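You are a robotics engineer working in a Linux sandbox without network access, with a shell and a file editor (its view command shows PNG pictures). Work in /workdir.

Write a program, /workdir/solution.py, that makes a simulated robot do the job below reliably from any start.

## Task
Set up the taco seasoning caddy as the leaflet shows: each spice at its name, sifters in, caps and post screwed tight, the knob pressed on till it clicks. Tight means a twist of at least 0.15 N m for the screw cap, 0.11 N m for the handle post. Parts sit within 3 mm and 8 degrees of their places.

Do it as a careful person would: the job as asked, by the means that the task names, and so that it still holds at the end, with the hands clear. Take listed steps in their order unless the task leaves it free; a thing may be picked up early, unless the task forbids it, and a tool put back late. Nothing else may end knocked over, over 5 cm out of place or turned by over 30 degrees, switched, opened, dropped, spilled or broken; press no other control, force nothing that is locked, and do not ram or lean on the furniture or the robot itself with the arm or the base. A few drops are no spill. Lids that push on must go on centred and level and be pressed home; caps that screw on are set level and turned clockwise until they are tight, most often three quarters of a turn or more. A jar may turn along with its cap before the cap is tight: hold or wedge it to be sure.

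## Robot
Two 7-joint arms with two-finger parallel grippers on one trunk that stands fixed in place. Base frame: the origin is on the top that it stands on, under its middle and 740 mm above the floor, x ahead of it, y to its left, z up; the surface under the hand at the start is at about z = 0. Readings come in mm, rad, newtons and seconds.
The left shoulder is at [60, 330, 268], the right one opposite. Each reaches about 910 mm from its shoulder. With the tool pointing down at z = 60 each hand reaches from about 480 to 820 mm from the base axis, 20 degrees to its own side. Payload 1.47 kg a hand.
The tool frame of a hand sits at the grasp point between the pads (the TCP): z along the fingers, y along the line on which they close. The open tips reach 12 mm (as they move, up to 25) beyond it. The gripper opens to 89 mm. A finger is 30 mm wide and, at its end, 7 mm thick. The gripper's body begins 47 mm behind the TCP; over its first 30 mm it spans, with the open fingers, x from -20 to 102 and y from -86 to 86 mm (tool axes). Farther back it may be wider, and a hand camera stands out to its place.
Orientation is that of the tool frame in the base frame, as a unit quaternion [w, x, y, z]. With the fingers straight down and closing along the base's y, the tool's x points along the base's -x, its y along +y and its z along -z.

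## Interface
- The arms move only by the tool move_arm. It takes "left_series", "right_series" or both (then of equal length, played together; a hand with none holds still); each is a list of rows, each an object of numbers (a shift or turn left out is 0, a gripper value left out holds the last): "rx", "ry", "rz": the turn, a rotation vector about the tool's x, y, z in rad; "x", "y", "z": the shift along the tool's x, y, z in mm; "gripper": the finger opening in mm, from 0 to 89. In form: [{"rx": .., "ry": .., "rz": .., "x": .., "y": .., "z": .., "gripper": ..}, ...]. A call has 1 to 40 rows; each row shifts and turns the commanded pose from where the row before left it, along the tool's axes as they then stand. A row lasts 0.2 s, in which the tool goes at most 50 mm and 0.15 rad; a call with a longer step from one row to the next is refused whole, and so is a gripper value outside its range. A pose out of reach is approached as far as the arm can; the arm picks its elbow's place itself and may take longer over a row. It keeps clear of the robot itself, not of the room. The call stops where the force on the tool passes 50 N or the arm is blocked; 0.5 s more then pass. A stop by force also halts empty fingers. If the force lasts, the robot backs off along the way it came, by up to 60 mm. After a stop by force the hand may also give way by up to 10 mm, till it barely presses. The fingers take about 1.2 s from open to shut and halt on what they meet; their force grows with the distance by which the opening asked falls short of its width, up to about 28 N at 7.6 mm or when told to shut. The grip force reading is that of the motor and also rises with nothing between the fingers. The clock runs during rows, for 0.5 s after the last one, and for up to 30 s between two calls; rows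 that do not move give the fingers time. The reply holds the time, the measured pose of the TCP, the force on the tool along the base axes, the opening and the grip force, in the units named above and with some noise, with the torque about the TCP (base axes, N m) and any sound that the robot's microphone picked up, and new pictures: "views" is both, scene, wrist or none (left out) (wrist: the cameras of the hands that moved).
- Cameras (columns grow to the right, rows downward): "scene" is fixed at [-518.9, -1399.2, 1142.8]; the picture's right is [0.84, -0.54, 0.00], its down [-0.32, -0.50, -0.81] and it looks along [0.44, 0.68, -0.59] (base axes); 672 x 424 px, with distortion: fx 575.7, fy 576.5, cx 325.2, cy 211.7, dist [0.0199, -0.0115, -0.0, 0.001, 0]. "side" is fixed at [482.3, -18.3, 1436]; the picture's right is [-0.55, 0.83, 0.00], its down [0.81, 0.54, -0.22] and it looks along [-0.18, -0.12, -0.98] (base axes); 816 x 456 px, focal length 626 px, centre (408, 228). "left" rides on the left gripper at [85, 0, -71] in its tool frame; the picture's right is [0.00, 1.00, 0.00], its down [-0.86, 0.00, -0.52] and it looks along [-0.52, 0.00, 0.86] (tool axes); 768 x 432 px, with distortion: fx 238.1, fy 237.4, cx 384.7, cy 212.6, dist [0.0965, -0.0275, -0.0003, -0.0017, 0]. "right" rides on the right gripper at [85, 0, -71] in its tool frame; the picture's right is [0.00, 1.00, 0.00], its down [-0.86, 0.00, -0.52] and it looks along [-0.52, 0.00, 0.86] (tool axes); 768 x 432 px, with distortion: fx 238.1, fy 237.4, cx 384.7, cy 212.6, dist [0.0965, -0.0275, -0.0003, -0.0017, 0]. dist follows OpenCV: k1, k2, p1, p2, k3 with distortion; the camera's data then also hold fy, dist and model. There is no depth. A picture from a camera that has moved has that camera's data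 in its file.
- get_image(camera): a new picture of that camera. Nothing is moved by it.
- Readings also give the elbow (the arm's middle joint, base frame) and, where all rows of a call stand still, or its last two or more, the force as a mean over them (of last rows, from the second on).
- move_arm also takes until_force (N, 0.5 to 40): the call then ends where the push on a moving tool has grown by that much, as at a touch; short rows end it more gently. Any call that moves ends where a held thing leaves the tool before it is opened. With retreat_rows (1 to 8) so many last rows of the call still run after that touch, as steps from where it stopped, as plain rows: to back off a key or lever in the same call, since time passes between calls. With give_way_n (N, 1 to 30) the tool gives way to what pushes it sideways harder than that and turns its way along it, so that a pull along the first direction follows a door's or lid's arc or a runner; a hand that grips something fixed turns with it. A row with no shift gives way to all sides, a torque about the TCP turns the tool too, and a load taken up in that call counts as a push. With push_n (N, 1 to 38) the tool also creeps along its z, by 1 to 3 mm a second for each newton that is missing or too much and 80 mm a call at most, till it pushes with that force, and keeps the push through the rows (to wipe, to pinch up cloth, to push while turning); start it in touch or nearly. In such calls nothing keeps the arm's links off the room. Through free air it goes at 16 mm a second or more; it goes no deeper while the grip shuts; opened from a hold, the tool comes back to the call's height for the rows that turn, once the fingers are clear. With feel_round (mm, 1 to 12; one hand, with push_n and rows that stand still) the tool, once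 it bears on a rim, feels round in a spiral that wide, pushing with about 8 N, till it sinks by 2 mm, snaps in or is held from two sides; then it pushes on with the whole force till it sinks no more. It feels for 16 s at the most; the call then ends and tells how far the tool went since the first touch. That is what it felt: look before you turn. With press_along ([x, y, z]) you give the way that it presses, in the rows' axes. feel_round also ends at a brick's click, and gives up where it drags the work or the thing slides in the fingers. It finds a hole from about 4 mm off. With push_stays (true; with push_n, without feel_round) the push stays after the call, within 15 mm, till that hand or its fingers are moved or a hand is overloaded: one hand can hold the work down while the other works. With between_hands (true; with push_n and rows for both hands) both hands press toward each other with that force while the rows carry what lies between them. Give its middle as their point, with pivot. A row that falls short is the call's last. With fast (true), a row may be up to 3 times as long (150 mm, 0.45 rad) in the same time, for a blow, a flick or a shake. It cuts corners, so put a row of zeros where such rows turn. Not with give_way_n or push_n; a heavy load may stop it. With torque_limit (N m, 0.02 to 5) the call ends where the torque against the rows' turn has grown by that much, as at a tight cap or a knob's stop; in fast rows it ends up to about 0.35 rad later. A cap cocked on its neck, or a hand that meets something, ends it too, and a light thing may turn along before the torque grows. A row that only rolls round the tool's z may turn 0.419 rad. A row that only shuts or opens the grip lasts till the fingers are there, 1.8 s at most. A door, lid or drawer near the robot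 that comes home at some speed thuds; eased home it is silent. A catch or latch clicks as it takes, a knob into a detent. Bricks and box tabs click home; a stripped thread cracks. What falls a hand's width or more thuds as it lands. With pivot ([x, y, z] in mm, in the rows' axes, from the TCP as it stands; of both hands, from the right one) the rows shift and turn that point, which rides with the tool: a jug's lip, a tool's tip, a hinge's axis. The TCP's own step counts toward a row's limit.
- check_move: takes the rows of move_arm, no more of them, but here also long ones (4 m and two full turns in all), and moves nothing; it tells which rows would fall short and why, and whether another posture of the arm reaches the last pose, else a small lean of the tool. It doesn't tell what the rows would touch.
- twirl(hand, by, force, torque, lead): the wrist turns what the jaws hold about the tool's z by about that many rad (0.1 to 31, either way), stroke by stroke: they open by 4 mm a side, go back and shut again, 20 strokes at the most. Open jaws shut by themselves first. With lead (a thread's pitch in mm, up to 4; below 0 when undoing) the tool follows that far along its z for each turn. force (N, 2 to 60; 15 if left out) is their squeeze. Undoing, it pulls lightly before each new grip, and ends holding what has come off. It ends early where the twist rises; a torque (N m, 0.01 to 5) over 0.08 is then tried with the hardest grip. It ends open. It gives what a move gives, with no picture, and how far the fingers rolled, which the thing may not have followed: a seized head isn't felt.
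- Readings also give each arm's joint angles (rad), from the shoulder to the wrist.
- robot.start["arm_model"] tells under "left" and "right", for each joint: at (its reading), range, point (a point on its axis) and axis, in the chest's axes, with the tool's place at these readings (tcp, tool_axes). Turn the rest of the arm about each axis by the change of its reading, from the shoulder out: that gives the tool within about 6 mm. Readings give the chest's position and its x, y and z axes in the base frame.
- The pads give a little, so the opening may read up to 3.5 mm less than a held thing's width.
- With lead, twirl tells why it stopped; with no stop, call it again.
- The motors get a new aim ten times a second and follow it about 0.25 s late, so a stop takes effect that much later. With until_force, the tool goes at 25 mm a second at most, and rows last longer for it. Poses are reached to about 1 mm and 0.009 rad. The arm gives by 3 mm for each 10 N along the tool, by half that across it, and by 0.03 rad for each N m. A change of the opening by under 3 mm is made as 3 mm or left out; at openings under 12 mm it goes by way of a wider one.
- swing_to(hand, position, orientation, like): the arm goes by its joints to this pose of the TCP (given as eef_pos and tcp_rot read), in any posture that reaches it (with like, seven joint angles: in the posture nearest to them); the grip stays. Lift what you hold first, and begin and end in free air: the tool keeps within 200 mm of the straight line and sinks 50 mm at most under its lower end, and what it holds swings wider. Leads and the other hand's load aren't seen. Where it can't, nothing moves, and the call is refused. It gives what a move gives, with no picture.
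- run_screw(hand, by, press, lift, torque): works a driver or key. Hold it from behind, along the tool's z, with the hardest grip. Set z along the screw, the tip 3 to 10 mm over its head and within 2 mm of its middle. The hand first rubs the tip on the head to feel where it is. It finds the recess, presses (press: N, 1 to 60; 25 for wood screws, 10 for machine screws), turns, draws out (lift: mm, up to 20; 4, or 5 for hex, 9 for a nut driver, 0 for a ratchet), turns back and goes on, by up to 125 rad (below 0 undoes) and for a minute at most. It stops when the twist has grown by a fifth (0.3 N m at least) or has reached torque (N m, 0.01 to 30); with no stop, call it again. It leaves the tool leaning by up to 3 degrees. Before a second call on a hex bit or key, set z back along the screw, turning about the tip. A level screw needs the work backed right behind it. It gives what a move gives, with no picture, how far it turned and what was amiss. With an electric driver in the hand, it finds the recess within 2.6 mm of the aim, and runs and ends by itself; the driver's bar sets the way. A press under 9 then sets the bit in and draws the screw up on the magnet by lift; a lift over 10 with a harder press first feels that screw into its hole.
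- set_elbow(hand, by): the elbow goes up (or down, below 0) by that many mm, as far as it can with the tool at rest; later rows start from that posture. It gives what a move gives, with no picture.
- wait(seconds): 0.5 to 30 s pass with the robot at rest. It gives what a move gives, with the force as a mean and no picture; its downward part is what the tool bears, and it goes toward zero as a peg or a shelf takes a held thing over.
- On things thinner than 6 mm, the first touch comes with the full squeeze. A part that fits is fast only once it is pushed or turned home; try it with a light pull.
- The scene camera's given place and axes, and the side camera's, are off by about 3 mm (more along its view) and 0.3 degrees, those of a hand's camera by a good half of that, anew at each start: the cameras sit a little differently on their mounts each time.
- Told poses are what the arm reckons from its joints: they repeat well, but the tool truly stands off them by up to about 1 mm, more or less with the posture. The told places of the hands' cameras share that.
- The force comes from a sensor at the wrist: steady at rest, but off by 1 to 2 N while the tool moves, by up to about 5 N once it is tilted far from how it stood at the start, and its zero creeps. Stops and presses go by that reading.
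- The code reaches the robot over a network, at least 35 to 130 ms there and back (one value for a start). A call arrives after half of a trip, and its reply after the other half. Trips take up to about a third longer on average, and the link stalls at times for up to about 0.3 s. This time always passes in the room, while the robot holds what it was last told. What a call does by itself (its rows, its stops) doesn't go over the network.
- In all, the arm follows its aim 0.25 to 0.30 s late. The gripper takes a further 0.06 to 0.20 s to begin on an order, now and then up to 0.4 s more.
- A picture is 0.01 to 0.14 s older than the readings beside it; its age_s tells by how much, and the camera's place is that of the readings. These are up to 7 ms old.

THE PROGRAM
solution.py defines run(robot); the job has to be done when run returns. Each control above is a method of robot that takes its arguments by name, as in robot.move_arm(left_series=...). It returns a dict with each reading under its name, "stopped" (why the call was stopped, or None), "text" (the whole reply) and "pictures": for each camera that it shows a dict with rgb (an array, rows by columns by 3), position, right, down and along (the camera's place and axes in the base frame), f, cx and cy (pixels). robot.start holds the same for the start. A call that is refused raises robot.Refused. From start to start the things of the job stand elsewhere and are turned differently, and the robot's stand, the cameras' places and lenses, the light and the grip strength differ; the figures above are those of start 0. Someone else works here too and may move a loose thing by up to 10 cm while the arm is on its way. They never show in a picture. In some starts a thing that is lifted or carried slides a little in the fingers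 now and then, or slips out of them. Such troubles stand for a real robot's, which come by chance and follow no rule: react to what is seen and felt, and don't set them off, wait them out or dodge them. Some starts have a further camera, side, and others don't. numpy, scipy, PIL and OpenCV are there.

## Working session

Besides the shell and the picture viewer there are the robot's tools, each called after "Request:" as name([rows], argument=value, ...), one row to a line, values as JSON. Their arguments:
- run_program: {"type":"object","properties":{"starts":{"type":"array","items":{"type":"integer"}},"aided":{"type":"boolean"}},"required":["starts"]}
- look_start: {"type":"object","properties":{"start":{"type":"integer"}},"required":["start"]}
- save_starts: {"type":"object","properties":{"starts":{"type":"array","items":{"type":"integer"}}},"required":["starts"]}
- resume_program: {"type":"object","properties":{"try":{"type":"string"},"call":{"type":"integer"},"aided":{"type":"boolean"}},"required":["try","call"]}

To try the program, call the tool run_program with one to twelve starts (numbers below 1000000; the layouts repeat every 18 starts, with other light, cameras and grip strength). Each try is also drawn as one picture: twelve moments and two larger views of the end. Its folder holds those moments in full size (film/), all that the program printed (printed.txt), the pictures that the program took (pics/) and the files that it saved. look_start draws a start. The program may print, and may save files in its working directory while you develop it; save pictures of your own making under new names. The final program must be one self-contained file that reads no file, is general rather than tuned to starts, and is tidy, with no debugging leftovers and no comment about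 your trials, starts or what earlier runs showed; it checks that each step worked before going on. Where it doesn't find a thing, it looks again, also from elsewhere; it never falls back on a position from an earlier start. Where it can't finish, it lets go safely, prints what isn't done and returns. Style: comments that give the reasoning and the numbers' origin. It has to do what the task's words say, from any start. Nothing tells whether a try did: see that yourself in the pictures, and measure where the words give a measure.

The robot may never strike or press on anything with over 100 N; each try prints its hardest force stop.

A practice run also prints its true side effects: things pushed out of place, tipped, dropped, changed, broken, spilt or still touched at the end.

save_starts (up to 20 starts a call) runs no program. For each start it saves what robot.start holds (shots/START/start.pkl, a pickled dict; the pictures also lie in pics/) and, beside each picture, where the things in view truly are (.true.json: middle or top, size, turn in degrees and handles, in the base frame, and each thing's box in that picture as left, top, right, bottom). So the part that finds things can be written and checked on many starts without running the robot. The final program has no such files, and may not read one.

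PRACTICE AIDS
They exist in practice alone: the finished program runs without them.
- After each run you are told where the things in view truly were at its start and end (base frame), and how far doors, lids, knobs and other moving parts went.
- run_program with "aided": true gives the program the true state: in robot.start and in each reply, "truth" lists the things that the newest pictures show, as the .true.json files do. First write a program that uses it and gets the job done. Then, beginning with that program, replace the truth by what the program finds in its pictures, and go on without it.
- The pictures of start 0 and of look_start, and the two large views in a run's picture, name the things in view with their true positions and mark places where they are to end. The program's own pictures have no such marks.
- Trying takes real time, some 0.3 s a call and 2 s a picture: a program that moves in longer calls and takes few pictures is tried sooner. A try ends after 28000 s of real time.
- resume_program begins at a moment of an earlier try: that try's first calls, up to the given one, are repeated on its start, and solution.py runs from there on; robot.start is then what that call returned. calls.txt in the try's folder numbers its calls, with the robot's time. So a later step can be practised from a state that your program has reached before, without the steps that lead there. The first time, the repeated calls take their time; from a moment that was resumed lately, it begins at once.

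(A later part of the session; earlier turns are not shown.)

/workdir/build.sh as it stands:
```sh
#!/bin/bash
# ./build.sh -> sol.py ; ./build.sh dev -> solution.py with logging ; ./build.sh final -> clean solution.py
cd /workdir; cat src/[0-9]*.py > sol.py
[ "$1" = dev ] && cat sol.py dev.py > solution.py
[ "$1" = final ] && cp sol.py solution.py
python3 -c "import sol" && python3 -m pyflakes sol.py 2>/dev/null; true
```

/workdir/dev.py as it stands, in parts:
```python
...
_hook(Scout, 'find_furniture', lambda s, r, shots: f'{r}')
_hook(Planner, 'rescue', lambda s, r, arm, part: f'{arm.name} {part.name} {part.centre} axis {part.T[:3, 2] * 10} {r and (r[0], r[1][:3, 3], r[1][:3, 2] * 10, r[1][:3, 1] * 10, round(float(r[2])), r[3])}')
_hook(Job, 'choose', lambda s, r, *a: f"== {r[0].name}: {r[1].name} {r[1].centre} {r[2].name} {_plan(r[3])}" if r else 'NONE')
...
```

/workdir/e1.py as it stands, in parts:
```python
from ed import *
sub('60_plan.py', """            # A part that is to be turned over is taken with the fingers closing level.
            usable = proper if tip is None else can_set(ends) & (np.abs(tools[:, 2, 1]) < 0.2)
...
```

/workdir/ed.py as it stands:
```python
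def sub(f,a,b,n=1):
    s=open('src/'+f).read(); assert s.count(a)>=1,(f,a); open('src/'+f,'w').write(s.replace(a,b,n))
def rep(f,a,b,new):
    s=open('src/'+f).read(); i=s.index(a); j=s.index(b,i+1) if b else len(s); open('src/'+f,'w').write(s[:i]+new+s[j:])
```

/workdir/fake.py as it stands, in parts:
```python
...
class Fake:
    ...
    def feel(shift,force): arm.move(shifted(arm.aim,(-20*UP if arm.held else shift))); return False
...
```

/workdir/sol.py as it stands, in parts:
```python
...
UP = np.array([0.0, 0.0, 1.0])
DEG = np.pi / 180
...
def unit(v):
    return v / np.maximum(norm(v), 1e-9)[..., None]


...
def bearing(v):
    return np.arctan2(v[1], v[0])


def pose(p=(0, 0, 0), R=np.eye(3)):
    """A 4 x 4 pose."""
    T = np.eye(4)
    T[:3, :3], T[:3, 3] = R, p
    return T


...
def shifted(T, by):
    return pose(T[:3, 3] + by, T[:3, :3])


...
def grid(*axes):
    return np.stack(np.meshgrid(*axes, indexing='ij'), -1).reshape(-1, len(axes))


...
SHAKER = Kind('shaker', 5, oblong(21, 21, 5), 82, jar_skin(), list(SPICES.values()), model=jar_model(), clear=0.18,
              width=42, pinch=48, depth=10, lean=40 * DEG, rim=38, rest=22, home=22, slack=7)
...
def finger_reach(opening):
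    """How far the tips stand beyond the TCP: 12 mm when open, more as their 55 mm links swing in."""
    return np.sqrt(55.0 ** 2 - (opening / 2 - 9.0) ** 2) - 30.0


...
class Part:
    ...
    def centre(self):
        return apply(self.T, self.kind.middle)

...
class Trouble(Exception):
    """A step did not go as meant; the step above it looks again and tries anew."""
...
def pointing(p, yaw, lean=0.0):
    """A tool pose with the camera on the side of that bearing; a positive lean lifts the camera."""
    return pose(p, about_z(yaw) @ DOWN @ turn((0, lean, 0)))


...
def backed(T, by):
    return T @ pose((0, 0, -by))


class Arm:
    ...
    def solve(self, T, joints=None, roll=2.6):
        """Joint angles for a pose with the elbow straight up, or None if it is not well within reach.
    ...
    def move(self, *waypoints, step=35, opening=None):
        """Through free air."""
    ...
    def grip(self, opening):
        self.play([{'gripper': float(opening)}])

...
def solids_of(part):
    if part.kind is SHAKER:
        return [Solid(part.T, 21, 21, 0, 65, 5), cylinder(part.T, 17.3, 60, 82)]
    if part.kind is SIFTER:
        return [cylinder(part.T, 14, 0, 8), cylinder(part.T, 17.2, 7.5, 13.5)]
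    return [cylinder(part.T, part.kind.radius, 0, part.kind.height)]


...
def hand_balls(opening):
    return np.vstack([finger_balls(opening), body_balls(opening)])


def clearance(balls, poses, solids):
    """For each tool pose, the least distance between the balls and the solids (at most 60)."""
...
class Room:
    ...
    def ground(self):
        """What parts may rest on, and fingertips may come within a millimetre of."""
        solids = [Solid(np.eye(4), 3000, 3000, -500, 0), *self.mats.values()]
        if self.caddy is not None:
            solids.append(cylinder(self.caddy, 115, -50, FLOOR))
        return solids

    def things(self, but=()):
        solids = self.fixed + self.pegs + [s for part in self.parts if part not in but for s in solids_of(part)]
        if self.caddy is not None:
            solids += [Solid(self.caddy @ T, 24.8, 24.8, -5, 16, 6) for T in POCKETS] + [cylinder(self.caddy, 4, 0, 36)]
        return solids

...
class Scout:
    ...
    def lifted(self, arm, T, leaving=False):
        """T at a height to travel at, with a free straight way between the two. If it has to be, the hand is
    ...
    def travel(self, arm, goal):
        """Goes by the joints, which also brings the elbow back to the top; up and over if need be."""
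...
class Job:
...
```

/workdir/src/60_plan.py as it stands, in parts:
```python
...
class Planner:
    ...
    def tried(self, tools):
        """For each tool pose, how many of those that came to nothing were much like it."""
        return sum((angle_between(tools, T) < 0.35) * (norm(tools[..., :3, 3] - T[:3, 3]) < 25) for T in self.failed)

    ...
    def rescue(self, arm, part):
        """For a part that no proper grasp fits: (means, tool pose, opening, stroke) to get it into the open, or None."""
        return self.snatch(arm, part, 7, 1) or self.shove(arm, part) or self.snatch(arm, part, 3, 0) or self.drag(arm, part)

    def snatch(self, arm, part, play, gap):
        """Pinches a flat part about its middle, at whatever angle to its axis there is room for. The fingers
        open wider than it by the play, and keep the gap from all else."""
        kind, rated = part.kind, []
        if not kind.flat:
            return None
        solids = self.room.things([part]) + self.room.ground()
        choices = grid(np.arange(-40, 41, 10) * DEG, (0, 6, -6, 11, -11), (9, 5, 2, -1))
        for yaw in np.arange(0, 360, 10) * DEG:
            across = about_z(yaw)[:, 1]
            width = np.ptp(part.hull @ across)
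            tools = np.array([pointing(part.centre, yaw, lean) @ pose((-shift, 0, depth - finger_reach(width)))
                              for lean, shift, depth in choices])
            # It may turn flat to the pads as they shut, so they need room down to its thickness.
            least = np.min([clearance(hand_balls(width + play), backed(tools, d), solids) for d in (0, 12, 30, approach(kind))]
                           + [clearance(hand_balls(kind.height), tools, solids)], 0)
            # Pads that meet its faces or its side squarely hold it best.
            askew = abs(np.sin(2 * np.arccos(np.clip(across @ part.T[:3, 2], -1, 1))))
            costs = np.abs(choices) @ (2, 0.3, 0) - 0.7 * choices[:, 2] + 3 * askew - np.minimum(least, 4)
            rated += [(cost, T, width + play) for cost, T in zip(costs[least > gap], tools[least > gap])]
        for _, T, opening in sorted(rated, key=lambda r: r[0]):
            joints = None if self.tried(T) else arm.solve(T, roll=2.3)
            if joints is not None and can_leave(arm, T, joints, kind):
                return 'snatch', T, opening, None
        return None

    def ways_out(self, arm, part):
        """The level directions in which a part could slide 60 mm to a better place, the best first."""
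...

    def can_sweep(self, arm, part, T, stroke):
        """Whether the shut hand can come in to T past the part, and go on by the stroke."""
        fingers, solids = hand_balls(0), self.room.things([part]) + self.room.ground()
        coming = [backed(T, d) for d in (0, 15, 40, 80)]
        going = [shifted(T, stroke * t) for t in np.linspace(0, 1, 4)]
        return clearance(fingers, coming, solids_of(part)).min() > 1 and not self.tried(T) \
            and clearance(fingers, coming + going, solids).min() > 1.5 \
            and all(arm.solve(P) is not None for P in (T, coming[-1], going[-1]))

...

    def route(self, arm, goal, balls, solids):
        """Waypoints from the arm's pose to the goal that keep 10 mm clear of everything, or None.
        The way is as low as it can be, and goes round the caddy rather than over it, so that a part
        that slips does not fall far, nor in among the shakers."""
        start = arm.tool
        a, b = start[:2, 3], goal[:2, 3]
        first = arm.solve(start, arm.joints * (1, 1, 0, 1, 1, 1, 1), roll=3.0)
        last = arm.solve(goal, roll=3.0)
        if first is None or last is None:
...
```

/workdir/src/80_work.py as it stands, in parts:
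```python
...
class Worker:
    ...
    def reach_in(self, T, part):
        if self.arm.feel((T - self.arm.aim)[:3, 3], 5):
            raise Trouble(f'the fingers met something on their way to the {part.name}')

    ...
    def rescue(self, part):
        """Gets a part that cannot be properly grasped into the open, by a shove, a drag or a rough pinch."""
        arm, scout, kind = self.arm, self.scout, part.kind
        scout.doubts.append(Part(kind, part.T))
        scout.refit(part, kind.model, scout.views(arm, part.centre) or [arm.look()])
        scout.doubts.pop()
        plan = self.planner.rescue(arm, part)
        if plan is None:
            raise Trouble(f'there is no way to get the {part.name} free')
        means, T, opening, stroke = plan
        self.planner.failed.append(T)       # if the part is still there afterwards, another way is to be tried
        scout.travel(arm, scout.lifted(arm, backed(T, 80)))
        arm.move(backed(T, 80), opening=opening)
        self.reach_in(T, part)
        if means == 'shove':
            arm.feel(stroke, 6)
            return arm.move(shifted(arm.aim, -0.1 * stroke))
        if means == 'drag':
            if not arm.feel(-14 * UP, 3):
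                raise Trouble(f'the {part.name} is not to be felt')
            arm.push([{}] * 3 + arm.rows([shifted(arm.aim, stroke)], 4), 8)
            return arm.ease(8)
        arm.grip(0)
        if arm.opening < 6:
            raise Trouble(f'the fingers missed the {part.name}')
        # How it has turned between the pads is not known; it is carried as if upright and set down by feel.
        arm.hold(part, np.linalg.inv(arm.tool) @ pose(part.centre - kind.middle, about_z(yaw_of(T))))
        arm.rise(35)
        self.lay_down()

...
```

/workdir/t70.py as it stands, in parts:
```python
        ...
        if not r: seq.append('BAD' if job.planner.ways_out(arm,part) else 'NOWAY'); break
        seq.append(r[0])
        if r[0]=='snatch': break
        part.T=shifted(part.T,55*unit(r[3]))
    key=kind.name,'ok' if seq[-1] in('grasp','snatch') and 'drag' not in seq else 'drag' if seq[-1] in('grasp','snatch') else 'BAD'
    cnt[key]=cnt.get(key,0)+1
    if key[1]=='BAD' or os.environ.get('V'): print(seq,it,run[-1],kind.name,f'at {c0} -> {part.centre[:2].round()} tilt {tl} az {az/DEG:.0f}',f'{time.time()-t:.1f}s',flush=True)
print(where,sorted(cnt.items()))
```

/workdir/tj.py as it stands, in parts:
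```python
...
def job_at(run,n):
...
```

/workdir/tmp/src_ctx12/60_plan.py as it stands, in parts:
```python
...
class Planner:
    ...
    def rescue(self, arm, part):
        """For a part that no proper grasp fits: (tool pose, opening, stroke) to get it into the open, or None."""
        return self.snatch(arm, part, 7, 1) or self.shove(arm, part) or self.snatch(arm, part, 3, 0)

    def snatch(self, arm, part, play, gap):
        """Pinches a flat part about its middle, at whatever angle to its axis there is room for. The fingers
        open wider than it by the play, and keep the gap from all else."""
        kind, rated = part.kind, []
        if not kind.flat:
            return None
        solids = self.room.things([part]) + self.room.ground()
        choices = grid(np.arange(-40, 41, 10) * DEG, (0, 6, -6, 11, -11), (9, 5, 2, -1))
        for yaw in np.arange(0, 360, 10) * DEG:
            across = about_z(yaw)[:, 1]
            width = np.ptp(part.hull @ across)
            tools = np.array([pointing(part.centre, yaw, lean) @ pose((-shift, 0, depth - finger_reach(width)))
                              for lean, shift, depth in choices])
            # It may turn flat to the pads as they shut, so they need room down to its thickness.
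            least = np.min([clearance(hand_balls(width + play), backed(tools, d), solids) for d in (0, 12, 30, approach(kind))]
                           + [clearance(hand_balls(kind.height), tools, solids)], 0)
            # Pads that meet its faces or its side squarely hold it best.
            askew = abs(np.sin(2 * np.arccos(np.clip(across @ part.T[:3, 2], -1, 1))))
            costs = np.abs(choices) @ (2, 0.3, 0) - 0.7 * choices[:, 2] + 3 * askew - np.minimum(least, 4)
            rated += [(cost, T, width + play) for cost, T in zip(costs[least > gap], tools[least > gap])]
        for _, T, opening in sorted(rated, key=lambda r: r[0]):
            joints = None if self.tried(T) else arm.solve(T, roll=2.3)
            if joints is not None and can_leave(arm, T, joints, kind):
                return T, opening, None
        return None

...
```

```bash
cd /workdir && python3 - <<'E'
from ed import *
rep('60_plan.py','    def can_sweep(self','    def route(self','''    def can_sweep(self, arm, part, T, opening, stroke):
        """Whether the hand can come in to T past the part, and go on by the stroke."""
        hand, solids = hand_balls(opening), self.room.things([part]) + self.room.ground()
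        coming = [backed(T, d) for d in (0, 15, 40, 80)]
        going = [shifted(T, stroke * t) for t in np.linspace(0, 1, 4)]
        return clearance(hand, coming, solids_of(part)).min() > 1 and not self.tried(T) \\
            and clearance(hand, coming + going, solids).min() > 1.5 \\
            and all(arm.solve(P) is not None for P in (T, coming[-1], going[-1]))

    def shove(self, arm, part):
        """Pushes a part some 55 mm with the shut fingers."""
        hull = part.hull
        # Low down, so as not to topple it; best with the fingers' edges first, which stand square.
        choices = grid(hull[:, 2].min() + np.array([4, 10, 18]), (0, 25, -25, 45, -45), (0, 180, 90, 270), (21, 36, 51))
        for way in self.ways_out(arm, part):
            for height, lean, yaw, gap in choices[choices[:, 0] < hull[:, 2].max() - 3]:
                behind = part.centre + way * (((hull - part.centre) @ way).min() - gap)
                T = backed(pointing((*behind[:2], height), bearing(way) + yaw * DEG, lean * DEG), finger_reach(0))
                if self.can_sweep(arm, part, T, 0, (gap + 45) * way):
                    return T, 0, (gap + 45) * way
        return None

    def drag(self, arm, part):
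        """A shaker that lies alongside the wall or the arm's foot leaves no room to get behind it.
        It is 82 mm long, so the open fingers just go over its ends, and can draw it out by these."""
        if part.kind is not SHAKER or abs(part.T[2, 2]) > 0.15:
            return None
        leans = sorted(range(-55, 56, 5), key=abs)
        for way in self.ways_out(arm, part):
            for depth, shift, lean, yaw in grid((2, -4, -9), (0, 10, -10), leans, (90, -90)):
                T = pointing(part.centre, bearing(part.T[:, 2]) + yaw * DEG, lean * DEG) @ pose((shift, 0, depth - finger_reach(82)))
                if self.can_sweep(arm, part, T, 89, 60 * way):
                    return T, 89, 60 * way
        return None

''')
sub('60_plan.py','(means, tool pose, opening, stroke)','(tool pose, opening, stroke)')
sub('60_plan.py',"return 'snatch', T, opening, None","return T, opening, None")
rep('80_work.py',"        means, T, opening, stroke = plan","        # How it has turned between",'''        T, opening, stroke = plan
        self.planner.failed.append(T)       # if the part is still there afterwards, another way is to be tried
        scout.travel(arm, scout.lifted(arm, backed(T, 80)))
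        arm.move(backed(T, 80), opening=opening)
        self.reach_in(T, part)
        if opening == 0:
            arm.feel(stroke, 6)
            return arm.move(shifted(arm.aim, -0.1 * stroke))
        arm.grip(0)
        if arm.opening < 6:
            raise Trouble(f'the fingers missed the {part.name}')
        if stroke is not None:
            arm.feel(stroke + 2 * UP, 6)
            return arm.grip(opening)
''')
s=open('dev.py').read()
s=s.replace("{r and (r[0], r[1][:3, 3], r[1][:3, 2] * 10, r[1][:3, 1] * 10, round(float(r[2])), r[3])}","{r and (r[0][:3, 3], r[0][:3, 2] * 10, r[0][:3, 1] * 10, round(float(r[1])), r[2])}")
open('dev.py','w').write(s)
s=open('t70.py').read()
s=s.replace("""        seq.append(r[0])
        if r[0]=='snatch': break
        part.T=shifted(part.T,55*unit(r[3]))""","""        seq.append('snatch' if r[2] is None else 'drag' if r[1] else 'shove')
        if r[2] is None: break
        part.T=shifted(part.T,55*unit(r[2]))""").replace("if key[1]=='BAD' or","if key[1]!='ok' or")
open('t70.py','w').write(s)
E
./build.sh; cat > t71.py <<'E'
# the two real cases, with the pose jittered
from fake import *
rng=np.random.default_rng(0)
for run,n,name in (('033_start816882',235,'CUMIN'),('033_start816882',85,'CUMIN'),('030_start455622',227,'OREGANO')):
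    job,p=job_at('runs/'+run,n); room=job.room; part=next(q for q in room.parts if q.name==name)
    room.parts=[q for q in room.parts if q.kind is not SHAKER or q is part or q in room.mounted]; T0=part.T
    for k in range(5):
        part.T=shifted(T0,np.r_[rng.normal(0,2,2),0]*(k>0)); t=time.time(); r=job.planner.rescue(job.left,part)
        print(run,part.centre.round(),r and (r[0][:3,3].round(),r[0][:3,2].round(2),r[1],r[2].round()),f'{time.time()-t:.1f}s',flush=True)
E
export OMP_NUM_THREADS=1 OPENBLAS_NUM_THREADS=1; (timeout 550 python3 t70.py 1 50 jar foot > tmp/a1.txt 2>&1 & (python3 t71.py; timeout 450 python3 t70.py 2 40 jar wall) > tmp/a2.txt 2>&1 & wait); cat tmp/a1.txt tmp/a2.txt
```

```text
['drag', 'shove', 'grasp'] 10 5 shaker at [110. 226.] -> [143. 146.] tilt 90 az 250 5.6s
['drag', 'grasp'] 14 7 shaker at [ 98. 168.] -> [137. 129.] tilt 90 az 93 5.4s
['drag', 'grasp'] 25 8 shaker at [122. 416.] -> [176. 430.] tilt 90 az 145 3.4s
['drag', 'drag', 'grasp'] 26 7 shaker at [111. 225.] -> [124. 124.] tilt 90 az 265 10.3s
['drag', 'grasp'] 36 5 shaker at [105.  79.] -> [160.  79.] tilt 90 az 100 3.2s
['drag', 'grasp'] 40 0 shaker at [119. 171.] -> [166. 144.] tilt 90 az 216 3.3s
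['drag', 'shove', 'grasp'] 42 0 shaker at [107. 222.] -> [208. 209.] tilt 90 az 247 4.8s
['BAD'] 48 7 shaker at [103. 108.] -> [103. 108.] tilt 90 az 225 7.8s
['drag', 'grasp'] 49 7 shaker at [108.  70.] -> [156.  98.] tilt 90 az 250 2.6s
foot [(('shaker', 'BAD'), 1), (('shaker', 'drag'), 8), (('shaker', 'ok'), 41)]
033_start816882 [149. 380.  21.] (array([155., 385.,  32.]), array([-0.44, -0.37, -0.82]), 89, array([52., 30.,  0.])) 2.8s
033_start816882 [150. 380.  21.] (array([156., 385.,  32.]), array([-0.44, -0.37, -0.82]), 89, array([52., 30.,  0.])) 3.1s
033_start816882 [148. 381.  21.] (array([153., 385.,  32.]), array([-0.44, -0.37, -0.82]), 89, array([52., 30.,  0.])) 3.0s
033_start816882 [151. 382.  21.] (array([157., 387.,  32.]), array([-0.44, -0.37, -0.82]), 89, array([52., 30.,  0.])) 3.1s
033_start816882 [147. 378.  21.] (array([153., 382.,  32.]), array([-0.44, -0.37, -0.82]), 89, array([52., 30.,  0.])) 3.1s
033_start816882 [146. 382.  21.] (array([151., 387.,  31.]), array([-0.43, -0.38, -0.82]), 89, array([52., 30.,  0.])) 3.4s
033_start816882 [141. 382.  21.] (array([146., 387.,  31.]), array([-0.43, -0.38, -0.82]), 89, array([58., 16.,  0.])) 4.3s
033_start816882 [143. 381.  21.] (array([149., 386.,  31.]), array([-0.43, -0.38, -0.82]), 89, array([58., 16.,  0.])) 3.6s
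033_start816882 [144. 382.  21.] (array([150., 387.,  31.]), array([-0.43, -0.38, -0.82]), 89, array([58., 16.,  0.])) 3.5s
033_start816882 [146. 385.  21.] (array([152., 389.,  31.]), array([-0.43, -0.38, -0.82]), 89, array([52., 30.,  0.])) 3.1s
030_start455622 [679. 307.  20.] None 9.7s
030_start455622 [677. 307.  20.] None 9.4s
030_start455622 [681. 307.  20.] None 9.4s
030_start455622 [677. 305.  20.] None 8.2s
030_start455622 [678. 307.  20.] None 8.7s
['drag', 'grasp'] 1 3 shaker at [635. 277.] -> [588. 304.] tilt 90 az 217 2.0s
['BAD'] 13 7 shaker at [585. 307.] -> [585. 307.] tilt 90 az 189 6.4s
['BAD'] 16 5 shaker at [661. 158.] -> [661. 158.] tilt 90 az 276 6.2s
['BAD'] 23 3 shaker at [664. 265.] -> [664. 265.] tilt 90 az 5 4.7s
['BAD'] 25 7 shaker at [577. 314.] -> [577. 314.] tilt 90 az 161 5.9s
['BAD'] 29 3 shaker at [676. 297.] -> [676. 297.] tilt 90 az 347 7.7s
['BAD'] 30 7 shaker at [612. 292.] -> [612. 292.] tilt 90 az 278 4.8s
['BAD'] 32 7 shaker at [598. 467.] -> [598. 467.] tilt 90 az 287 9.8s
['drag', 'grasp'] 33 7 shaker at [592. 320.] -> [538. 334.] tilt 90 az 222 2.1s
wall [(('shaker', 'BAD'), 7), (('shaker', 'drag'), 2), (('shaker', 'ok'), 31)]
```

```bash
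cd /workdir && cat >> devexp.py <<'E'

if os.path.exists('/workdir/STOP'):
    _adv, _cnt = Job.advance, [0]
    def _advance(self, kind):
        _cnt[0] += 1
        if kind is not SHAKER or _cnt[0] > int(open('/workdir/STOP').read()): raise RuntimeError('dev stop')
        return _adv(self, kind)
    Job.advance = _advance
E
echo 10 > STOP; ./build.sh dev
```

```text
(no output)
```

Request:
resume_program(try="032_start816882", call=479, aided=true)

```text
start 816882: the program ran to its end; ended at 1192 s after 183 calls; force stops 0; side effects: none; picture: runs/034_start816882/film.png
truly, at the start (base frame, mm): chilli shaker middle [364.0, 345.0, 48.0], turned -85.0 degrees; cumin shaker middle [178.0, 339.0, 41.0], turned -46.0 degrees; paprika shaker middle [282.0, 235.0, 48.0], turned 19.0 degrees; garlic shaker middle [166.0, 219.0, 41.0], turned 124.0 degrees; oregano shaker middle [450.0, 272.0, 48.0], turned 87.0 degrees; sifter insert middle [299.0, -203.0, 14.0], turned 50.0 degrees; sifter insert middle [175.0, -147.0, 7.0], turned 120.0 degrees; sifter insert middle [242.0, -289.0, 14.0], turned -4.0 degrees; sifter insert middle [300.0, -353.0, 14.0], turned 89.0 degrees; sifter insert middle [174.0, -228.0, 7.0], turned -26.0 degrees; screw cap middle [383.0, -190.0, 19.0], turned -90.0 degrees; screw cap middle [383.0, -265.0, 19.0], turned -90.0 degrees; screw cap middle [408.0, -397.0, 15.0], turned 24.0 degrees; screw cap middle [448.0, -190.0, 19.0], turned -90.0 degrees; screw cap middle [474.0, -297.0, 19.0], turned -44.0 degrees; handle post middle [458.0, 345.0, 76.0], turned -93.0 degrees
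truly, at the end (base frame, mm): chilli shaker middle [279.0, 0.0, 63.0], turned 180.0 degrees; cumin shaker middle [324.0, -62.0, 63.0], turned 73.0 degrees; paprika shaker middle [398.0, -38.0, 63.0], turned -36.0 degrees; garlic shaker middle [399.0, 38.0, 63.0], turned 126.0 degrees; oregano shaker middle [325.0, 63.0, 63.0], turned 108.0 degrees; sifter insert middle [299.0, -203.0, 14.0], turned 50.0 degrees; sifter insert middle [175.0, -147.0, 7.0], turned 120.0 degrees; sifter insert middle [242.0, -289.0, 14.0], turned -4.0 degrees; sifter insert middle [300.0, -353.0, 14.0], turned 89.0 degrees; sifter insert middle [174.0, -228.0, 7.0], turned -26.0 degrees; screw cap middle [383.0, -190.0, 19.0], turned -90.0 degrees; screw cap middle [383.0, -265.0, 19.0], turned -90.0 degrees; screw cap middle [408.0, -397.0, 15.0], turned 24.0 degrees; screw cap middle [448.0, -190.0, 19.0], turned -90.0 degrees; screw cap middle [474.0, -297.0, 19.0], turned -44.0 degrees; handle post middle [458.0, 345.0, 76.0], turned -93.0 degrees
Not done: sifter of CHILLI, cap of CHILLI, sifter of PAPRIKA, cap of PAPRIKA, sifter of CU | [183 1192s] END cpu 111 real 444 pics 72 MB 335 |  troubles 2
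```

```bash
cd /workdir && grep -v "follow_caddy\|seat look\|looking again" runs/034_start816882/log.txt | grep -v "   \. " | cut -c1-170 | sed -n 7,40p; grep -n "w 89.0\|w 88.9" runs/034_start816882/log.txt | grep until | head -2 | cut -c1-150;  awk '/rescue left/{c++} c==2' runs/034_start816882/log.txt | sed -n 2,9p | cut -c1-170
```

```text
[40 917s] choose NONE 
[85 997s] take_stock CUMI[146,383,21]/88/r14. (45.0s)
[85 997s] choose NONE 
[85 997s] rescue left CUMIN [146.2 382.5  21.4] axis [-6.7  7.4  0.3] (array([151.6, 387.5,  31.9]), array([-4.2, -3.9, -8.2]), array([ 6.7, -7.4,  0. ]), 89, array([52.,
[90 1034s] refit CUMIN [148.1 383.9  21. ] tilt 90.0 q 0.49 last 0.41 err [2.1 2.9 0. ] cumin tilt 90 tints [0. 0. 0. 0. 0.] 
[90 1034s] rescue left CUMIN [148.1 383.9  21. ] axis [-6.8  7.3 -0. ] (array([153.4, 388.8,  31.4]), array([-4.2, -3.9, -8.2]), array([ 6.8, -7.3,  0. ]), 89, array([52.
[96 1050s] TROUBLE in advance the CUMIN was moved into the open
[120 1075s] take_stock CUMI[199,414,21]/90/r12 post[459,345,74]/0/r15. (19.4s)
[120 1075s] choose == CUMIN: CUMIN [198.9 414.   21.5] left at [191.5 422.   36.8] yaw 132 slant 45 play 14 straight False 
[124 1100s] refit CUMIN [197.9 414.3  21. ] tilt 90.0 q 0.58 last 0.47 err [-0.1  1.3  0. ] cumin tilt 90 tints [ 2.  8. 22.  7.  7.] 
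[124 1100s] plan CUMIN axis [-6.8  7.3  0. ] x [ -0.   0. -10.] at [190.3 422.3  36.3] yaw 133 slant 45 play 14 straight False 
[127 1104s] refit CUMIN [197.7 414.2  21. ] tilt 90.0 q 0.56 last 0.39 err [-0.3  1.2  0. ] cumin tilt 90 tints [ 2.  7. 12.  3.  3.] 
[128 1106s] take_hold CUMIN foot [-26.2  -0.   47.4] lean 45.0 
[134 1123s] TROUBLE in advance the CUMIN was set down for a better grasp
[158 1149s] take_stock CUMI[584,321,41]/1/r16 post[458,346,75]/0/r16. (8.2s)
[158 1149s] choose == CUMIN: CUMIN [584.  321.2  40.7] left at [583.8 321.2  61.3] yaw 11 slant 1 play 14 straight True 
[162 1161s] refit CUMIN [583.8 321.2  41. ] tilt 0.0 q 0.34 last 0.31 err [0.8 0.2 0. ] cumin tilt 0 tints [ 2. 10. 45.  1.  6.] 
[162 1161s] plan CUMIN axis [ 0. -0. 10.] x [9.9 1.6 0. ] at [583.8 321.2  61.7] yaw 9 slant 0 play 14 straight True 
[165 1165s] refit CUMIN [583.7 321.   41. ] tilt 0.0 q 0.43 last 0.49 err [ 0.7 -0.   0. ] cumin tilt 0 tints [ 2.  8. 45.  1.  6.] 
[166 1167s] take_hold CUMIN foot [ 0.1 -0.  61.7] lean 0.0 
[168 1169s] check_hold foot [ 0.1  0.  61.7] q 0.55 err [ 0.9  0.3 -0.3] cumin tilt 0 
[170 1176s] check_hold foot [ 0.1  0.  61.7] q 0.33 err [ 1.3 -0.4  0. ] cumin tilt 0 
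[172 1179s] insert shaker foot at [-0.1 -0.9  0.1] 
[180 1186s] seat inspect new shaker off [-0.9 -0.1  1. ] tilt 1.7 q 0.42 rating 10.1 n 2 err [ 1.  -0.7  1. ] cumin tilt 0
Traceback (most recent call last):
  File "solution.py", line 2179, in g
    try: return f(self)
                ~^^^^^^
  File "solution.py", line 2070, in run
    self.advance(kind)
    ~~~~~~~~~~~~^^^^^^
  File "<string>", line 63, in _advance
RuntimeError: dev stop
Stopped: dev stop
[91 1039s]    . l swing   [186.8, 420.6, 194.7] F [0.2, -0.1, 0.2] w 70.0 j3,7 [-0.019, 0.066] 
[92 1040s]    . l move_ 3  [186.8, 420.0, 96.4] F [0.0, -0.2, 0.3] w 88.8 j3,7 [-0.028, 0.054] 
[93 1044s]    . l move_ 17 {'until_force': 5} [153.3, 389.0, 31.0] F [0.2, 0.0, 0.2] w 88.8 j3,7 [-0.026, 0.047] 
[94 1046s]    . l move_ 1  [153.4, 389.2, 31.2] F [-0.1, 0.5, 0.7] w 82.0 j3,7 [-0.028, 0.045] 
[95 1050s]    . l move_ 13 {'until_force': 6} [205.6, 419.6, 33.0] F [-0.3, -0.1, -0.3] w 82.0 j3,7 [-0.019, 0.056] 
[96 1050s]    . l move_ 1  [205.5, 419.6, 33.0] F [0.1, 0.1, 0.5] w 88.8 j3,7 [-0.019, 0.056] 
[96 1050s] TROUBLE in advance the CUMIN was moved into the open
the CUMIN was moved into the open; looking again
```

```bash
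cd /workdir && sed -i "s#^if os.path.exists('/workdir/STOP'):#if os.path.exists('/workdir/STOP') and _k != 591502:#" devexp.py && echo 14 > STOP && ./build.sh dev
```

```text
(no output)
```

Request:
run_program(starts=[591502,816882,843444,452482,455622], aided=true)

```text
start 591502: the program ran to its end; ended at 1065 s after 525 calls; force stops 0; side effects: none; picture: runs/035_start591502/film.png
truly, at the start (base frame, mm): chilli shaker middle [411.0, 298.0, 48.0], turned 167.0 degrees; cumin shaker middle [172.0, 440.0, 41.0], turned -99.0 degrees; paprika shaker middle [263.0, 260.0, 48.0], turned -31.0 degrees; garlic shaker middle [169.0, 264.0, 41.0], turned -66.0 degrees; oregano shaker middle [349.0, 410.0, 48.0], turned 82.0 degrees; sifter insert middle [175.0, -142.0, 7.0], turned 78.0 degrees; sifter insert middle [180.0, -55.0, 7.0], turned -10.0 degrees; sifter insert middle [316.0, -229.0, 14.0], turned -96.0 degrees; sifter insert middle [250.0, -136.0, 14.0], turned -12.0 degrees; sifter insert middle [323.0, -76.0, 14.0], turned 149.0 degrees; screw cap middle [383.0, -90.0, 19.0], turned -90.0 degrees; screw cap middle [383.0, -165.0, 19.0], turned -90.0 degrees; screw cap middle [372.0, -293.0, 16.0], turned 85.0 degrees; screw cap middle [472.0, -77.0, 19.0], turned 75.0 degrees; screw cap middle [471.0, -178.0, 19.0], turned -87.0 degrees; handle post middle [440.0, 440.0, 76.0], turned -90.0 degrees
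truly, at the end (base frame, mm): chilli shaker middle [279.0, 101.0, 63.0], turned 89.0 degrees; cumin shaker middle [325.0, 38.0, 63.0], turned 161.0 degrees; paprika shaker middle [399.0, 62.0, 63.0], turned -37.0 degrees; garlic shaker middle [399.0, 139.0, 63.0], turned 35.0 degrees; oregano shaker middle [325.0, 163.0, 63.0], turned 16.0 degrees; sifter insert middle [399.0, 139.0, 103.0], turned 82.0 degrees; sifter insert middle [325.0, 164.0, 103.0], turned -14.0 degrees; sifter insert middle [399.0, 61.0, 103.0], turned -104.0 degrees; sifter insert middle [326.0, 38.0, 103.0], turned -16.0 degrees; sifter insert middle [280.0, 101.0, 103.0], turned 161.0 degrees; screw cap middle [399.0, 62.0, 102.0], turned 159.0 degrees; screw cap middle [399.0, 139.0, 102.0], turned 177.0 degrees; screw cap middle [325.0, 163.0, 102.0], turned 45.0 degrees; screw cap middle [279.0, 101.0, 102.0], turned -26.0 degrees; screw cap middle [325.0, 38.0, 102.0], turned 164.0 degrees; handle post middle [345.0, 100.0, 91.0], turned 57.0 degrees
The caddy is set up. | [525 1065s] END cpu 86 real 1628 pics 165 MB 279 |  troubles 1

start 816882: the program ran to its end; ended at 269 s after 187 calls; force stops 0; side effects: none; picture: runs/035_start816882/film.png
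truly, at the start (base frame, mm): chilli shaker middle [364.0, 345.0, 48.0], turned -85.0 degrees; cumin shaker middle [178.0, 339.0, 41.0], turned -46.0 degrees; paprika shaker middle [282.0, 235.0, 48.0], turned 19.0 degrees; garlic shaker middle [166.0, 219.0, 41.0], turned 124.0 degrees; oregano shaker middle [450.0, 272.0, 48.0], turned 87.0 degrees; sifter insert middle [299.0, -203.0, 14.0], turned 50.0 degrees; sifter insert middle [175.0, -147.0, 7.0], turned 120.0 degrees; sifter insert middle [242.0, -289.0, 14.0], turned -4.0 degrees; sifter insert middle [300.0, -353.0, 14.0], turned 89.0 degrees; sifter insert middle [174.0, -228.0, 7.0], turned -26.0 degrees; screw cap middle [383.0, -190.0, 19.0], turned -90.0 degrees; screw cap middle [383.0, -265.0, 19.0], turned -90.0 degrees; screw cap middle [408.0, -397.0, 15.0], turned 24.0 degrees; screw cap middle [448.0, -190.0, 19.0], turned -90.0 degrees; screw cap middle [474.0, -297.0, 19.0], turned -44.0 degrees; handle post middle [458.0, 345.0, 76.0], turned -93.0 degrees
truly, at the end (base frame, mm): chilli shaker middle [280.0, 0.0, 63.0], turned 0.0 degrees; cumin shaker middle [324.0, -62.0, 63.0], turned -108.0 degrees; paprika shaker middle [399.0, -39.0, 63.0], turned 54.0 degrees; garlic shaker middle [399.0, 39.0, 63.0], turned 126.0 degrees; oregano shaker middle [325.0, 63.0, 63.0], turned 108.0 degrees; sifter insert middle [299.0, -203.0, 14.0], turned 50.0 degrees; sifter insert middle [175.0, -147.0, 7.0], turned 120.0 degrees; sifter insert middle [242.0, -289.0, 14.0], turned -4.0 degrees; sifter insert middle [300.0, -353.0, 14.0], turned 89.0 degrees; sifter insert middle [174.0, -228.0, 7.0], turned -26.0 degrees; screw cap middle [383.0, -190.0, 19.0], turned -90.0 degrees;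 screw cap middle [383.0, -265.0, 19.0], turned -90.0 degrees; screw cap middle [408.0, -397.0, 15.0], turned 24.0 degrees; screw cap middle [448.0, -190.0, 19.0], turned -90.0 degrees; screw cap middle [474.0, -297.0, 19.0], turned -44.0 degrees; handle post middle [458.0, 345.0, 76.0], turned -93.0 degrees
Not done: sifter of CHILLI, cap of CHILLI, sifter of PAPRIKA, cap of PAPRIKA, sifter of CU | [187 269s] END cpu 39 real 363 pics 66 MB 287 |  troubles 1

start 843444: the program ran to its end; ended at 933 s after 499 calls; force stops 0; side effects: none; picture: runs/035_start843444/film.png
truly, at the start (base frame, mm): chilli shaker middle [532.0, 62.0, 21.0], turned 170.0 degrees; cumin shaker middle [270.0, 140.0, 48.0], turned -93.0 degrees; paprika shaker middle [161.0, 12.0, 41.0], turned -120.0 degrees; garlic shaker middle [164.0, 117.0, 41.0], turned 19.0 degrees; oregano shaker middle [478.0, -7.0, 48.0], turned -153.0 degrees; sifter insert middle [173.0, -367.0, 7.0], turned 26.0 degrees; sifter insert middle [175.0, -441.0, 7.0], turned 113.0 degrees; sifter insert middle [283.0, -555.0, 14.0], turned 20.0 degrees; sifter insert middle [310.0, -351.0, 14.0], turned 84.0 degrees; sifter insert middle [317.0, -465.0, 14.0], turned -90.0 degrees; screw cap middle [383.0, -390.0, 19.0], turned -90.0 degrees; screw cap middle [420.0, -470.0, 19.0], turned 120.0 degrees; screw cap middle [355.0, -590.0, 16.0], turned 57.0 degrees; screw cap middle [448.0, -390.0, 19.0], turned -90.0 degrees; screw cap middle [492.0, -460.0, 17.0], turned -176.0 degrees; handle post middle [440.0, 140.0, 76.0], turned -90.0 degrees
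truly, at the end (base frame, mm): chilli shaker middle [280.0, -205.0, 63.0], turned -88.0 degrees; cumin shaker middle [152.0, -259.0, 21.0], turned -162.0 degrees; paprika shaker middle [400.0, -239.0, 63.0], turned -124.0 degrees; garlic shaker middle [398.0, -162.0, 63.0], turned 39.0 degrees; oregano shaker middle [323.0, -141.0, 63.0], turned -160.0 degrees; sifter insert middle [173.0, -367.0, 7.0], turned 26.0 degrees; sifter insert middle [175.0, -441.0, 7.0], turned 113.0 degrees; sifter insert middle [283.0, -555.0, 14.0], turned 20.0 degrees; sifter insert middle [310.0, -351.0, 14.0], turned 84.0 degrees; sifter insert middle [317.0, -465.0, 14.0], turned -90.0 degrees; screw cap middle [383.0, -390.0, 19.0], turned -90.0 degrees; screw cap middle [420.0, -470.0, 19.0], turned 120.0 degrees; screw cap middle [355.0, -590.0, 16.0], turned 57.0 degrees; screw cap middle [448.0, -390.0, 19.0], turned -90.0 degrees; screw cap middle [492.0, -460.0, 17.0], turned -176.0 degrees; handle post middle [440.0, 140.0, 76.0], turned -90.0 degrees
Not done: sifter of CHILLI, cap of CHILLI, sifter of PAPRIKA, cap of PAPRIKA, CUMIN, sifte | [499 933s] END cpu 524 real 1392 pics 198 MB 339 |  troubles 8

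start 452482: the program ran to its end; ended at 241 s after 153 calls; force stops 0; side effects: none; picture: runs/035_start452482/film.png
truly, at the start (base frame, mm): chilli shaker middle [393.0, 328.0, 48.0], turned -105.0 degrees; cumin shaker middle [313.0, 326.0, 48.0], turned -16.0 degrees; paprika shaker middle [171.0, 187.0, 41.0], turned -88.0 degrees; garlic shaker middle [286.0, 254.0, 48.0], turned -156.0 degrees; oregano shaker middle [462.0, 173.0, 48.0], turned -51.0 degrees; sifter insert middle [174.0, -221.0, 7.0], turned 153.0 degrees; sifter insert middle [246.0, -288.0, 14.0], turned -173.0 degrees; sifter insert middle [313.0, -318.0, 14.0], turned -119.0 degrees; sifter insert middle [279.0, -218.0, 14.0], turned -179.0 degrees; sifter insert middle [317.0, -265.0, 14.0], turned -90.0 degrees; screw cap middle [383.0, -190.0, 19.0], turned -90.0 degrees; screw cap middle [383.0, -265.0, 19.0], turned -90.0 degrees; screw cap middle [383.0, -340.0, 19.0], turned -90.0 degrees; screw cap middle [479.0, -191.0, 19.0], turned 165.0 degrees; screw cap middle [492.0, -272.0, 17.0], turned -166.0 degrees; handle post middle [468.0, 330.0, 76.0], turned -94.0 degrees
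truly, at the end (base frame, mm): chilli shaker middle [279.0, 1.0, 63.0], turned -90.0 degrees; cumin shaker middle [325.0, -62.0, 63.0], turned -108.0 degrees; paprika shaker middle [399.0, -39.0, 63.0], turned -125.0 degrees; garlic shaker middle [398.0, 38.0, 63.0], turned -144.0 degrees; oregano shaker middle [325.0, 63.0, 63.0], turned -72.0 degrees; sifter insert middle [174.0, -221.0, 7.0], turned 153.0 degrees; sifter insert middle [246.0, -288.0, 14.0], turned -173.0 degrees; sifter insert middle [313.0, -318.0, 14.0], turned -119.0 degrees; sifter insert middle [279.0, -218.0, 14.0], turned -179.0 degrees; sifter insert middle [317.0, -265.0, 14.0], turned -90.0 degrees; screw cap middle [383.0, -190.0, 19.0], turned -90.0 degrees; screw cap middle [383.0, -265.0, 19.0], turned -90.0 degrees; screw cap middle [383.0, -340.0, 19.0], turned -90.0 degrees; screw cap middle [479.0, -191.0, 19.0], turned 165.0 degrees; screw cap middle [492.0, -272.0, 17.0], turned -166.0 degrees; handle post middle [468.0, 330.0, 76.0], turned -94.0 degrees
Not done: sifter of CHILLI, cap of CHILLI, sifter of PAPRIKA, cap of PAPRIKA, sifter of CU | [153 241s] END cpu 80 real 364 pics 53 MB 281 |  troubles 0

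start 455622: the program ran to its end; ended at 230 s after 155 calls; force stops 0; side effects: none; picture: runs/035_start455622/film.png
truly, at the start (base frame, mm): chilli shaker middle [364.0, 345.0, 48.0], turned -85.0 degrees; cumin shaker middle [178.0, 339.0, 41.0], turned -46.0 degrees; paprika shaker middle [282.0, 235.0, 48.0], turned 19.0 degrees; garlic shaker middle [166.0, 219.0, 41.0], turned 124.0 degrees; oregano shaker middle [450.0, 272.0, 48.0], turned 87.0 degrees; sifter insert middle [299.0, -203.0, 14.0], turned 50.0 degrees; sifter insert middle [175.0, -147.0, 7.0], turned 120.0 degrees; sifter insert middle [242.0, -289.0, 14.0], turned -4.0 degrees; sifter insert middle [300.0, -353.0, 14.0], turned 89.0 degrees; sifter insert middle [174.0, -228.0, 7.0], turned -26.0 degrees; screw cap middle [383.0, -190.0, 19.0], turned -90.0 degrees; screw cap middle [383.0, -265.0, 19.0], turned -90.0 degrees; screw cap middle [408.0, -397.0, 15.0], turned 24.0 degrees; screw cap middle [448.0, -190.0, 19.0], turned -90.0 degrees; screw cap middle [474.0, -297.0, 19.0], turned -44.0 degrees; handle post middle [458.0, 345.0, 76.0], turned -93.0 degrees
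truly, at the end (base frame, mm): chilli shaker middle [280.0, 0.0, 63.0], turned -180.0 degrees; cumin shaker middle [325.0, -63.0, 63.0], turned -108.0 degrees; paprika shaker middle [398.0, -38.0, 63.0], turned -36.0 degrees; garlic shaker middle [398.0, 38.0, 63.0], turned 126.0 degrees; oregano shaker middle [325.0, 62.0, 63.0], turned 108.0 degrees; sifter insert middle [299.0, -203.0, 14.0], turned 50.0 degrees; sifter insert middle [175.0, -147.0, 7.0], turned 120.0 degrees; sifter insert middle [242.0, -289.0, 14.0], turned -4.0 degrees; sifter insert middle [300.0, -353.0, 14.0], turned 89.0 degrees; sifter insert middle [174.0, -228.0, 7.0], turned -26.0 degrees; screw cap middle [383.0, -190.0, 19.0], turned -90.0 degrees; screw cap middle [383.0, -265.0, 19.0], turned -90.0 degrees; screw cap middle [408.0, -397.0, 15.0], turned 24.0 degrees; screw cap middle [448.0, -190.0, 19.0], turned -90.0 degrees; screw cap middle [474.0, -297.0, 19.0], turned -44.0 degrees; handle post middle [458.0, 345.0, 76.0], turned -93.0 degrees
Not done: sifter of CHILLI, cap of CHILLI, sifter of PAPRIKA, cap of PAPRIKA, sifter of CU | [155 230s] END cpu 30 real 317 pics 53 MB 287 |  troubles 0
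```

```bash
cd /workdir && for s in 591502 816882; do echo == $s; grep -n "TROUBLE\|set_back" runs/035_start$s/log.txt | cut -c1-150; done; echo == 843444; grep -v "follow_caddy\|seat \|looking again\|refit\|plan \|take_hold\|insert " runs/035_start843444/log.txt | grep -v "   \. " | cut -c1-170 | sed -n 5,60p
```

```text
== 591502
284:[262 388s] TROUBLE in carry the sifter slipped in the fingers
== 816882
40:[49 86s] TROUBLE in pick the CHILLI slipped in the fingers
46:[53 91s] set_back still held: False 
== 843444
[40 60s] take_stock PAPR[161,11,39]/2/r13 OREG[479,-7,47]/1/r12 GARL[166,118,43]/2/r11 CHIL[533,62,21]/87/r10 CUMI[271,139,48]/1/r10 post[441,140,74]/0/r14. (10.8s)
[40 60s] take_stock sift[316,-464,14]/2/r12 sift[309,-350,14]/2/r12 sift[172,-366,7]/1/r10 sift[283,-554,22]/164/r7 sift[176,-441,14]/153/r7 cap[419,-469,18]/2/r11 cap[38
[40 60s] choose == PAPRIKA: PAPRIKA [160.8  11.3  39.5] left at [160.1  11.4  60.1] yaw -119 slant 2 play 14 straight True 
[50 97s] check_hold foot [ 0.1  0.  61.7] q 0.41 err [-0.3 -0.6  0.2] paprika tilt 0 
[52 103s] check_hold foot [ 0.1 -0.  61.7] q 0.36 err [-0.6 -1.  -0.1] paprika tilt 0 
[62 113s] choose == CUMIN: CUMIN [271.4 139.1  47.7] left at [271.8 139.1  68.4] yaw -3 slant 1 play 14 straight True 
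[72 124s] check_hold foot [ 0.1  0.  61.8] q 0.37 err [-0.1 -0.3 -0.1] cumin tilt 0 
[73 130s] TROUBLE in carry the CUMIN slipped in the fingers
[98 158s] take_stock OREG[477,-7,49]/1/r22 GARL[164,116,41]/0/r19 CHIL[534,61,21]/87/r11 CUMI[172,-146,22]/86/r9 post[441,140,75]/1/r12. (23.7s)
[98 158s] choose == GARLIC: GARLIC [163.9 115.9  40.6] left at [164.8 116.3  61.3] yaw 19 slant 5 play 14 straight True 
[108 194s] check_hold foot [ 4.9  0.  60.4] q 0.45 err [0.9 0.4 0.9] garlic tilt 0 
[110 199s] check_hold foot [ 4.9  0.  60.4] q 0.46 err [0.7 0.5 0.9] garlic tilt 0 
[122 228s] choose == OREGANO: OREGANO [477.4  -7.3  48.8] left at [477.   -7.6  69.5] yaw 27 slant 1 play 14 straight True 
[132 239s] check_hold foot [-0.   0.  61.4] q 0.51 err [-0.3 -0.4  0.4] oregano tilt 0 
[134 243s] check_hold foot [-0.  -0.  60.2] q 0.49 err [-0.1 -0.4  1.3] oregano tilt 0 
[144 253s] choose == CHILLI: CHILLI [533.6  61.1  20.6] left at [538.5  60.3  34.6] yaw -10 slant 8 play 14 straight False 
[178 290s] take_stock CHIL[545,134,22]/89/r16 CUMI[172,-146,22]/87/r10 post[440,140,75]/0/r16. (23.1s)
[178 290s] choose == CHILLI: CHILLI [545.3 134.2  22.4] left at [552.1 133.9  36.2] yaw -6 slant 2 play 14 straight False 
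[191 331s] TROUBLE in advance the CHILLI was set down for a better grasp
[212 356s] take_stock CHIL[407,9,28]/90/r18 CUMI[174,-146,22]/86/r11 post[440,140,75]/0/r21. (23.5s)
[212 356s] choose == CHILLI: CHILLI [406.7   8.5  28.2] left at [422.4  14.4  37.8] yaw 17 slant 45 play 14 straight False 
[227 404s] TROUBLE in advance the CHILLI was set down for a better grasp
[251 430s] take_stock CHIL[569,130,41]/0/r17 CUMI[173,-146,22]/88/r11 post[440,140,75]/0/r20. (23.1s)
[251 430s] choose == CHILLI: CHILLI [569.3 129.5  40.9] left at [569.2 129.6  61.6] yaw 10 slant 0 play 14 straight True 
[261 466s] check_hold foot [-0.7 -0.  62.4] q 0.56 err [-0.3  0.1 -0.4] chilli tilt 0 
[263 473s] check_hold foot [-0.7  0.  62.4] q 0.54 err [-0.5  0.2  0.1] chilli tilt 0 
[275 488s] choose == CUMIN: CUMIN [ 173.  -145.7   22.2] right at [ 173.8 -149.8   35.8] yaw 100 slant 12 play 14 straight False 
[289 509s] TROUBLE in carry the CUMIN slipped in the fingers
[311 534s] take_stock CUMI[152,-258,22]/89/r16 sift[310,-350,14]/2/r17 sift[172,-366,7]/1/r16 sift[317,-464,15]/0/r16 sift[175,-440,7]/1/r14 sift[329,-265,25]/8/r4 cap[44
[311 534s] choose NONE 
[356 617s] take_stock CUMI[152,-259,22]/87/r16. (46.3s)
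[356 617s] choose NONE 
[356 617s] rescue left CUMIN [ 151.9 -259.4   22.1] axis [ 3.5 -9.4  0.5] None (20.7s)
[356 617s] rescue right CUMIN [ 151.9 -259.4   22.1] axis [ 3.5 -9.4  0.5] None (21.0s)
[356 617s] TROUBLE in advance no shaker is to be found or grasped
[380 674s] take_stock CUMI[151,-261,20]/86/r11 post[440,140,75]/0/r15. (23.5s)
[380 674s] choose NONE 
[428 757s] take_stock CUMI[152,-259,22]/87/r16. (47.5s)
[428 757s] choose NONE 
[428 757s] rescue left CUMIN [ 152.  -259.5   22.1] axis [ 3.5 -9.4  0.6] None (21.3s)
[428 757s] rescue right CUMIN [ 152.  -259.5   22.1] axis [ 3.5 -9.4  0.6] None (20.9s)
[428 757s] TROUBLE in advance no shaker is to be found or grasped
[449 813s] take_stock CUMI[152,-259,22]/88/r15 sift[310,-350,14]/2/r18 sift[317,-464,15]/0/r16 sift[172,-366,7]/0/r15 sift[175,-440,8]/0/r13 sift[283,-554,15]/8/r8 cap[44
[449 813s] choose NONE 
[494 895s] take_stock CUMI[152,-259,22]/87/r16. (47.0s)
[494 895s] choose NONE 
[494 895s] rescue left CUMIN [ 151.8 -259.4   22.1] axis [ 3.4 -9.4  0.5] None (20.1s)
[494 895s] rescue right CUMIN [ 151.8 -259.4   22.1] axis [ 3.4 -9.4  0.5] None (19.8s)
[494 895s] TROUBLE in advance no shaker is to be found or grasped
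Stopped: no shaker is to be found or grasped
Not done: sifter of CHILLI, cap of CHILLI, sifter of PAPRIKA, cap of PAPRIKA, CUMIN, sifter of CUMIN, cap of CUMIN, sifter of GARLIC, cap of GARLIC, sifter of OREGANO, ca
[499 933s] END cpu 524 real 1392 pics 198 MB 339
```

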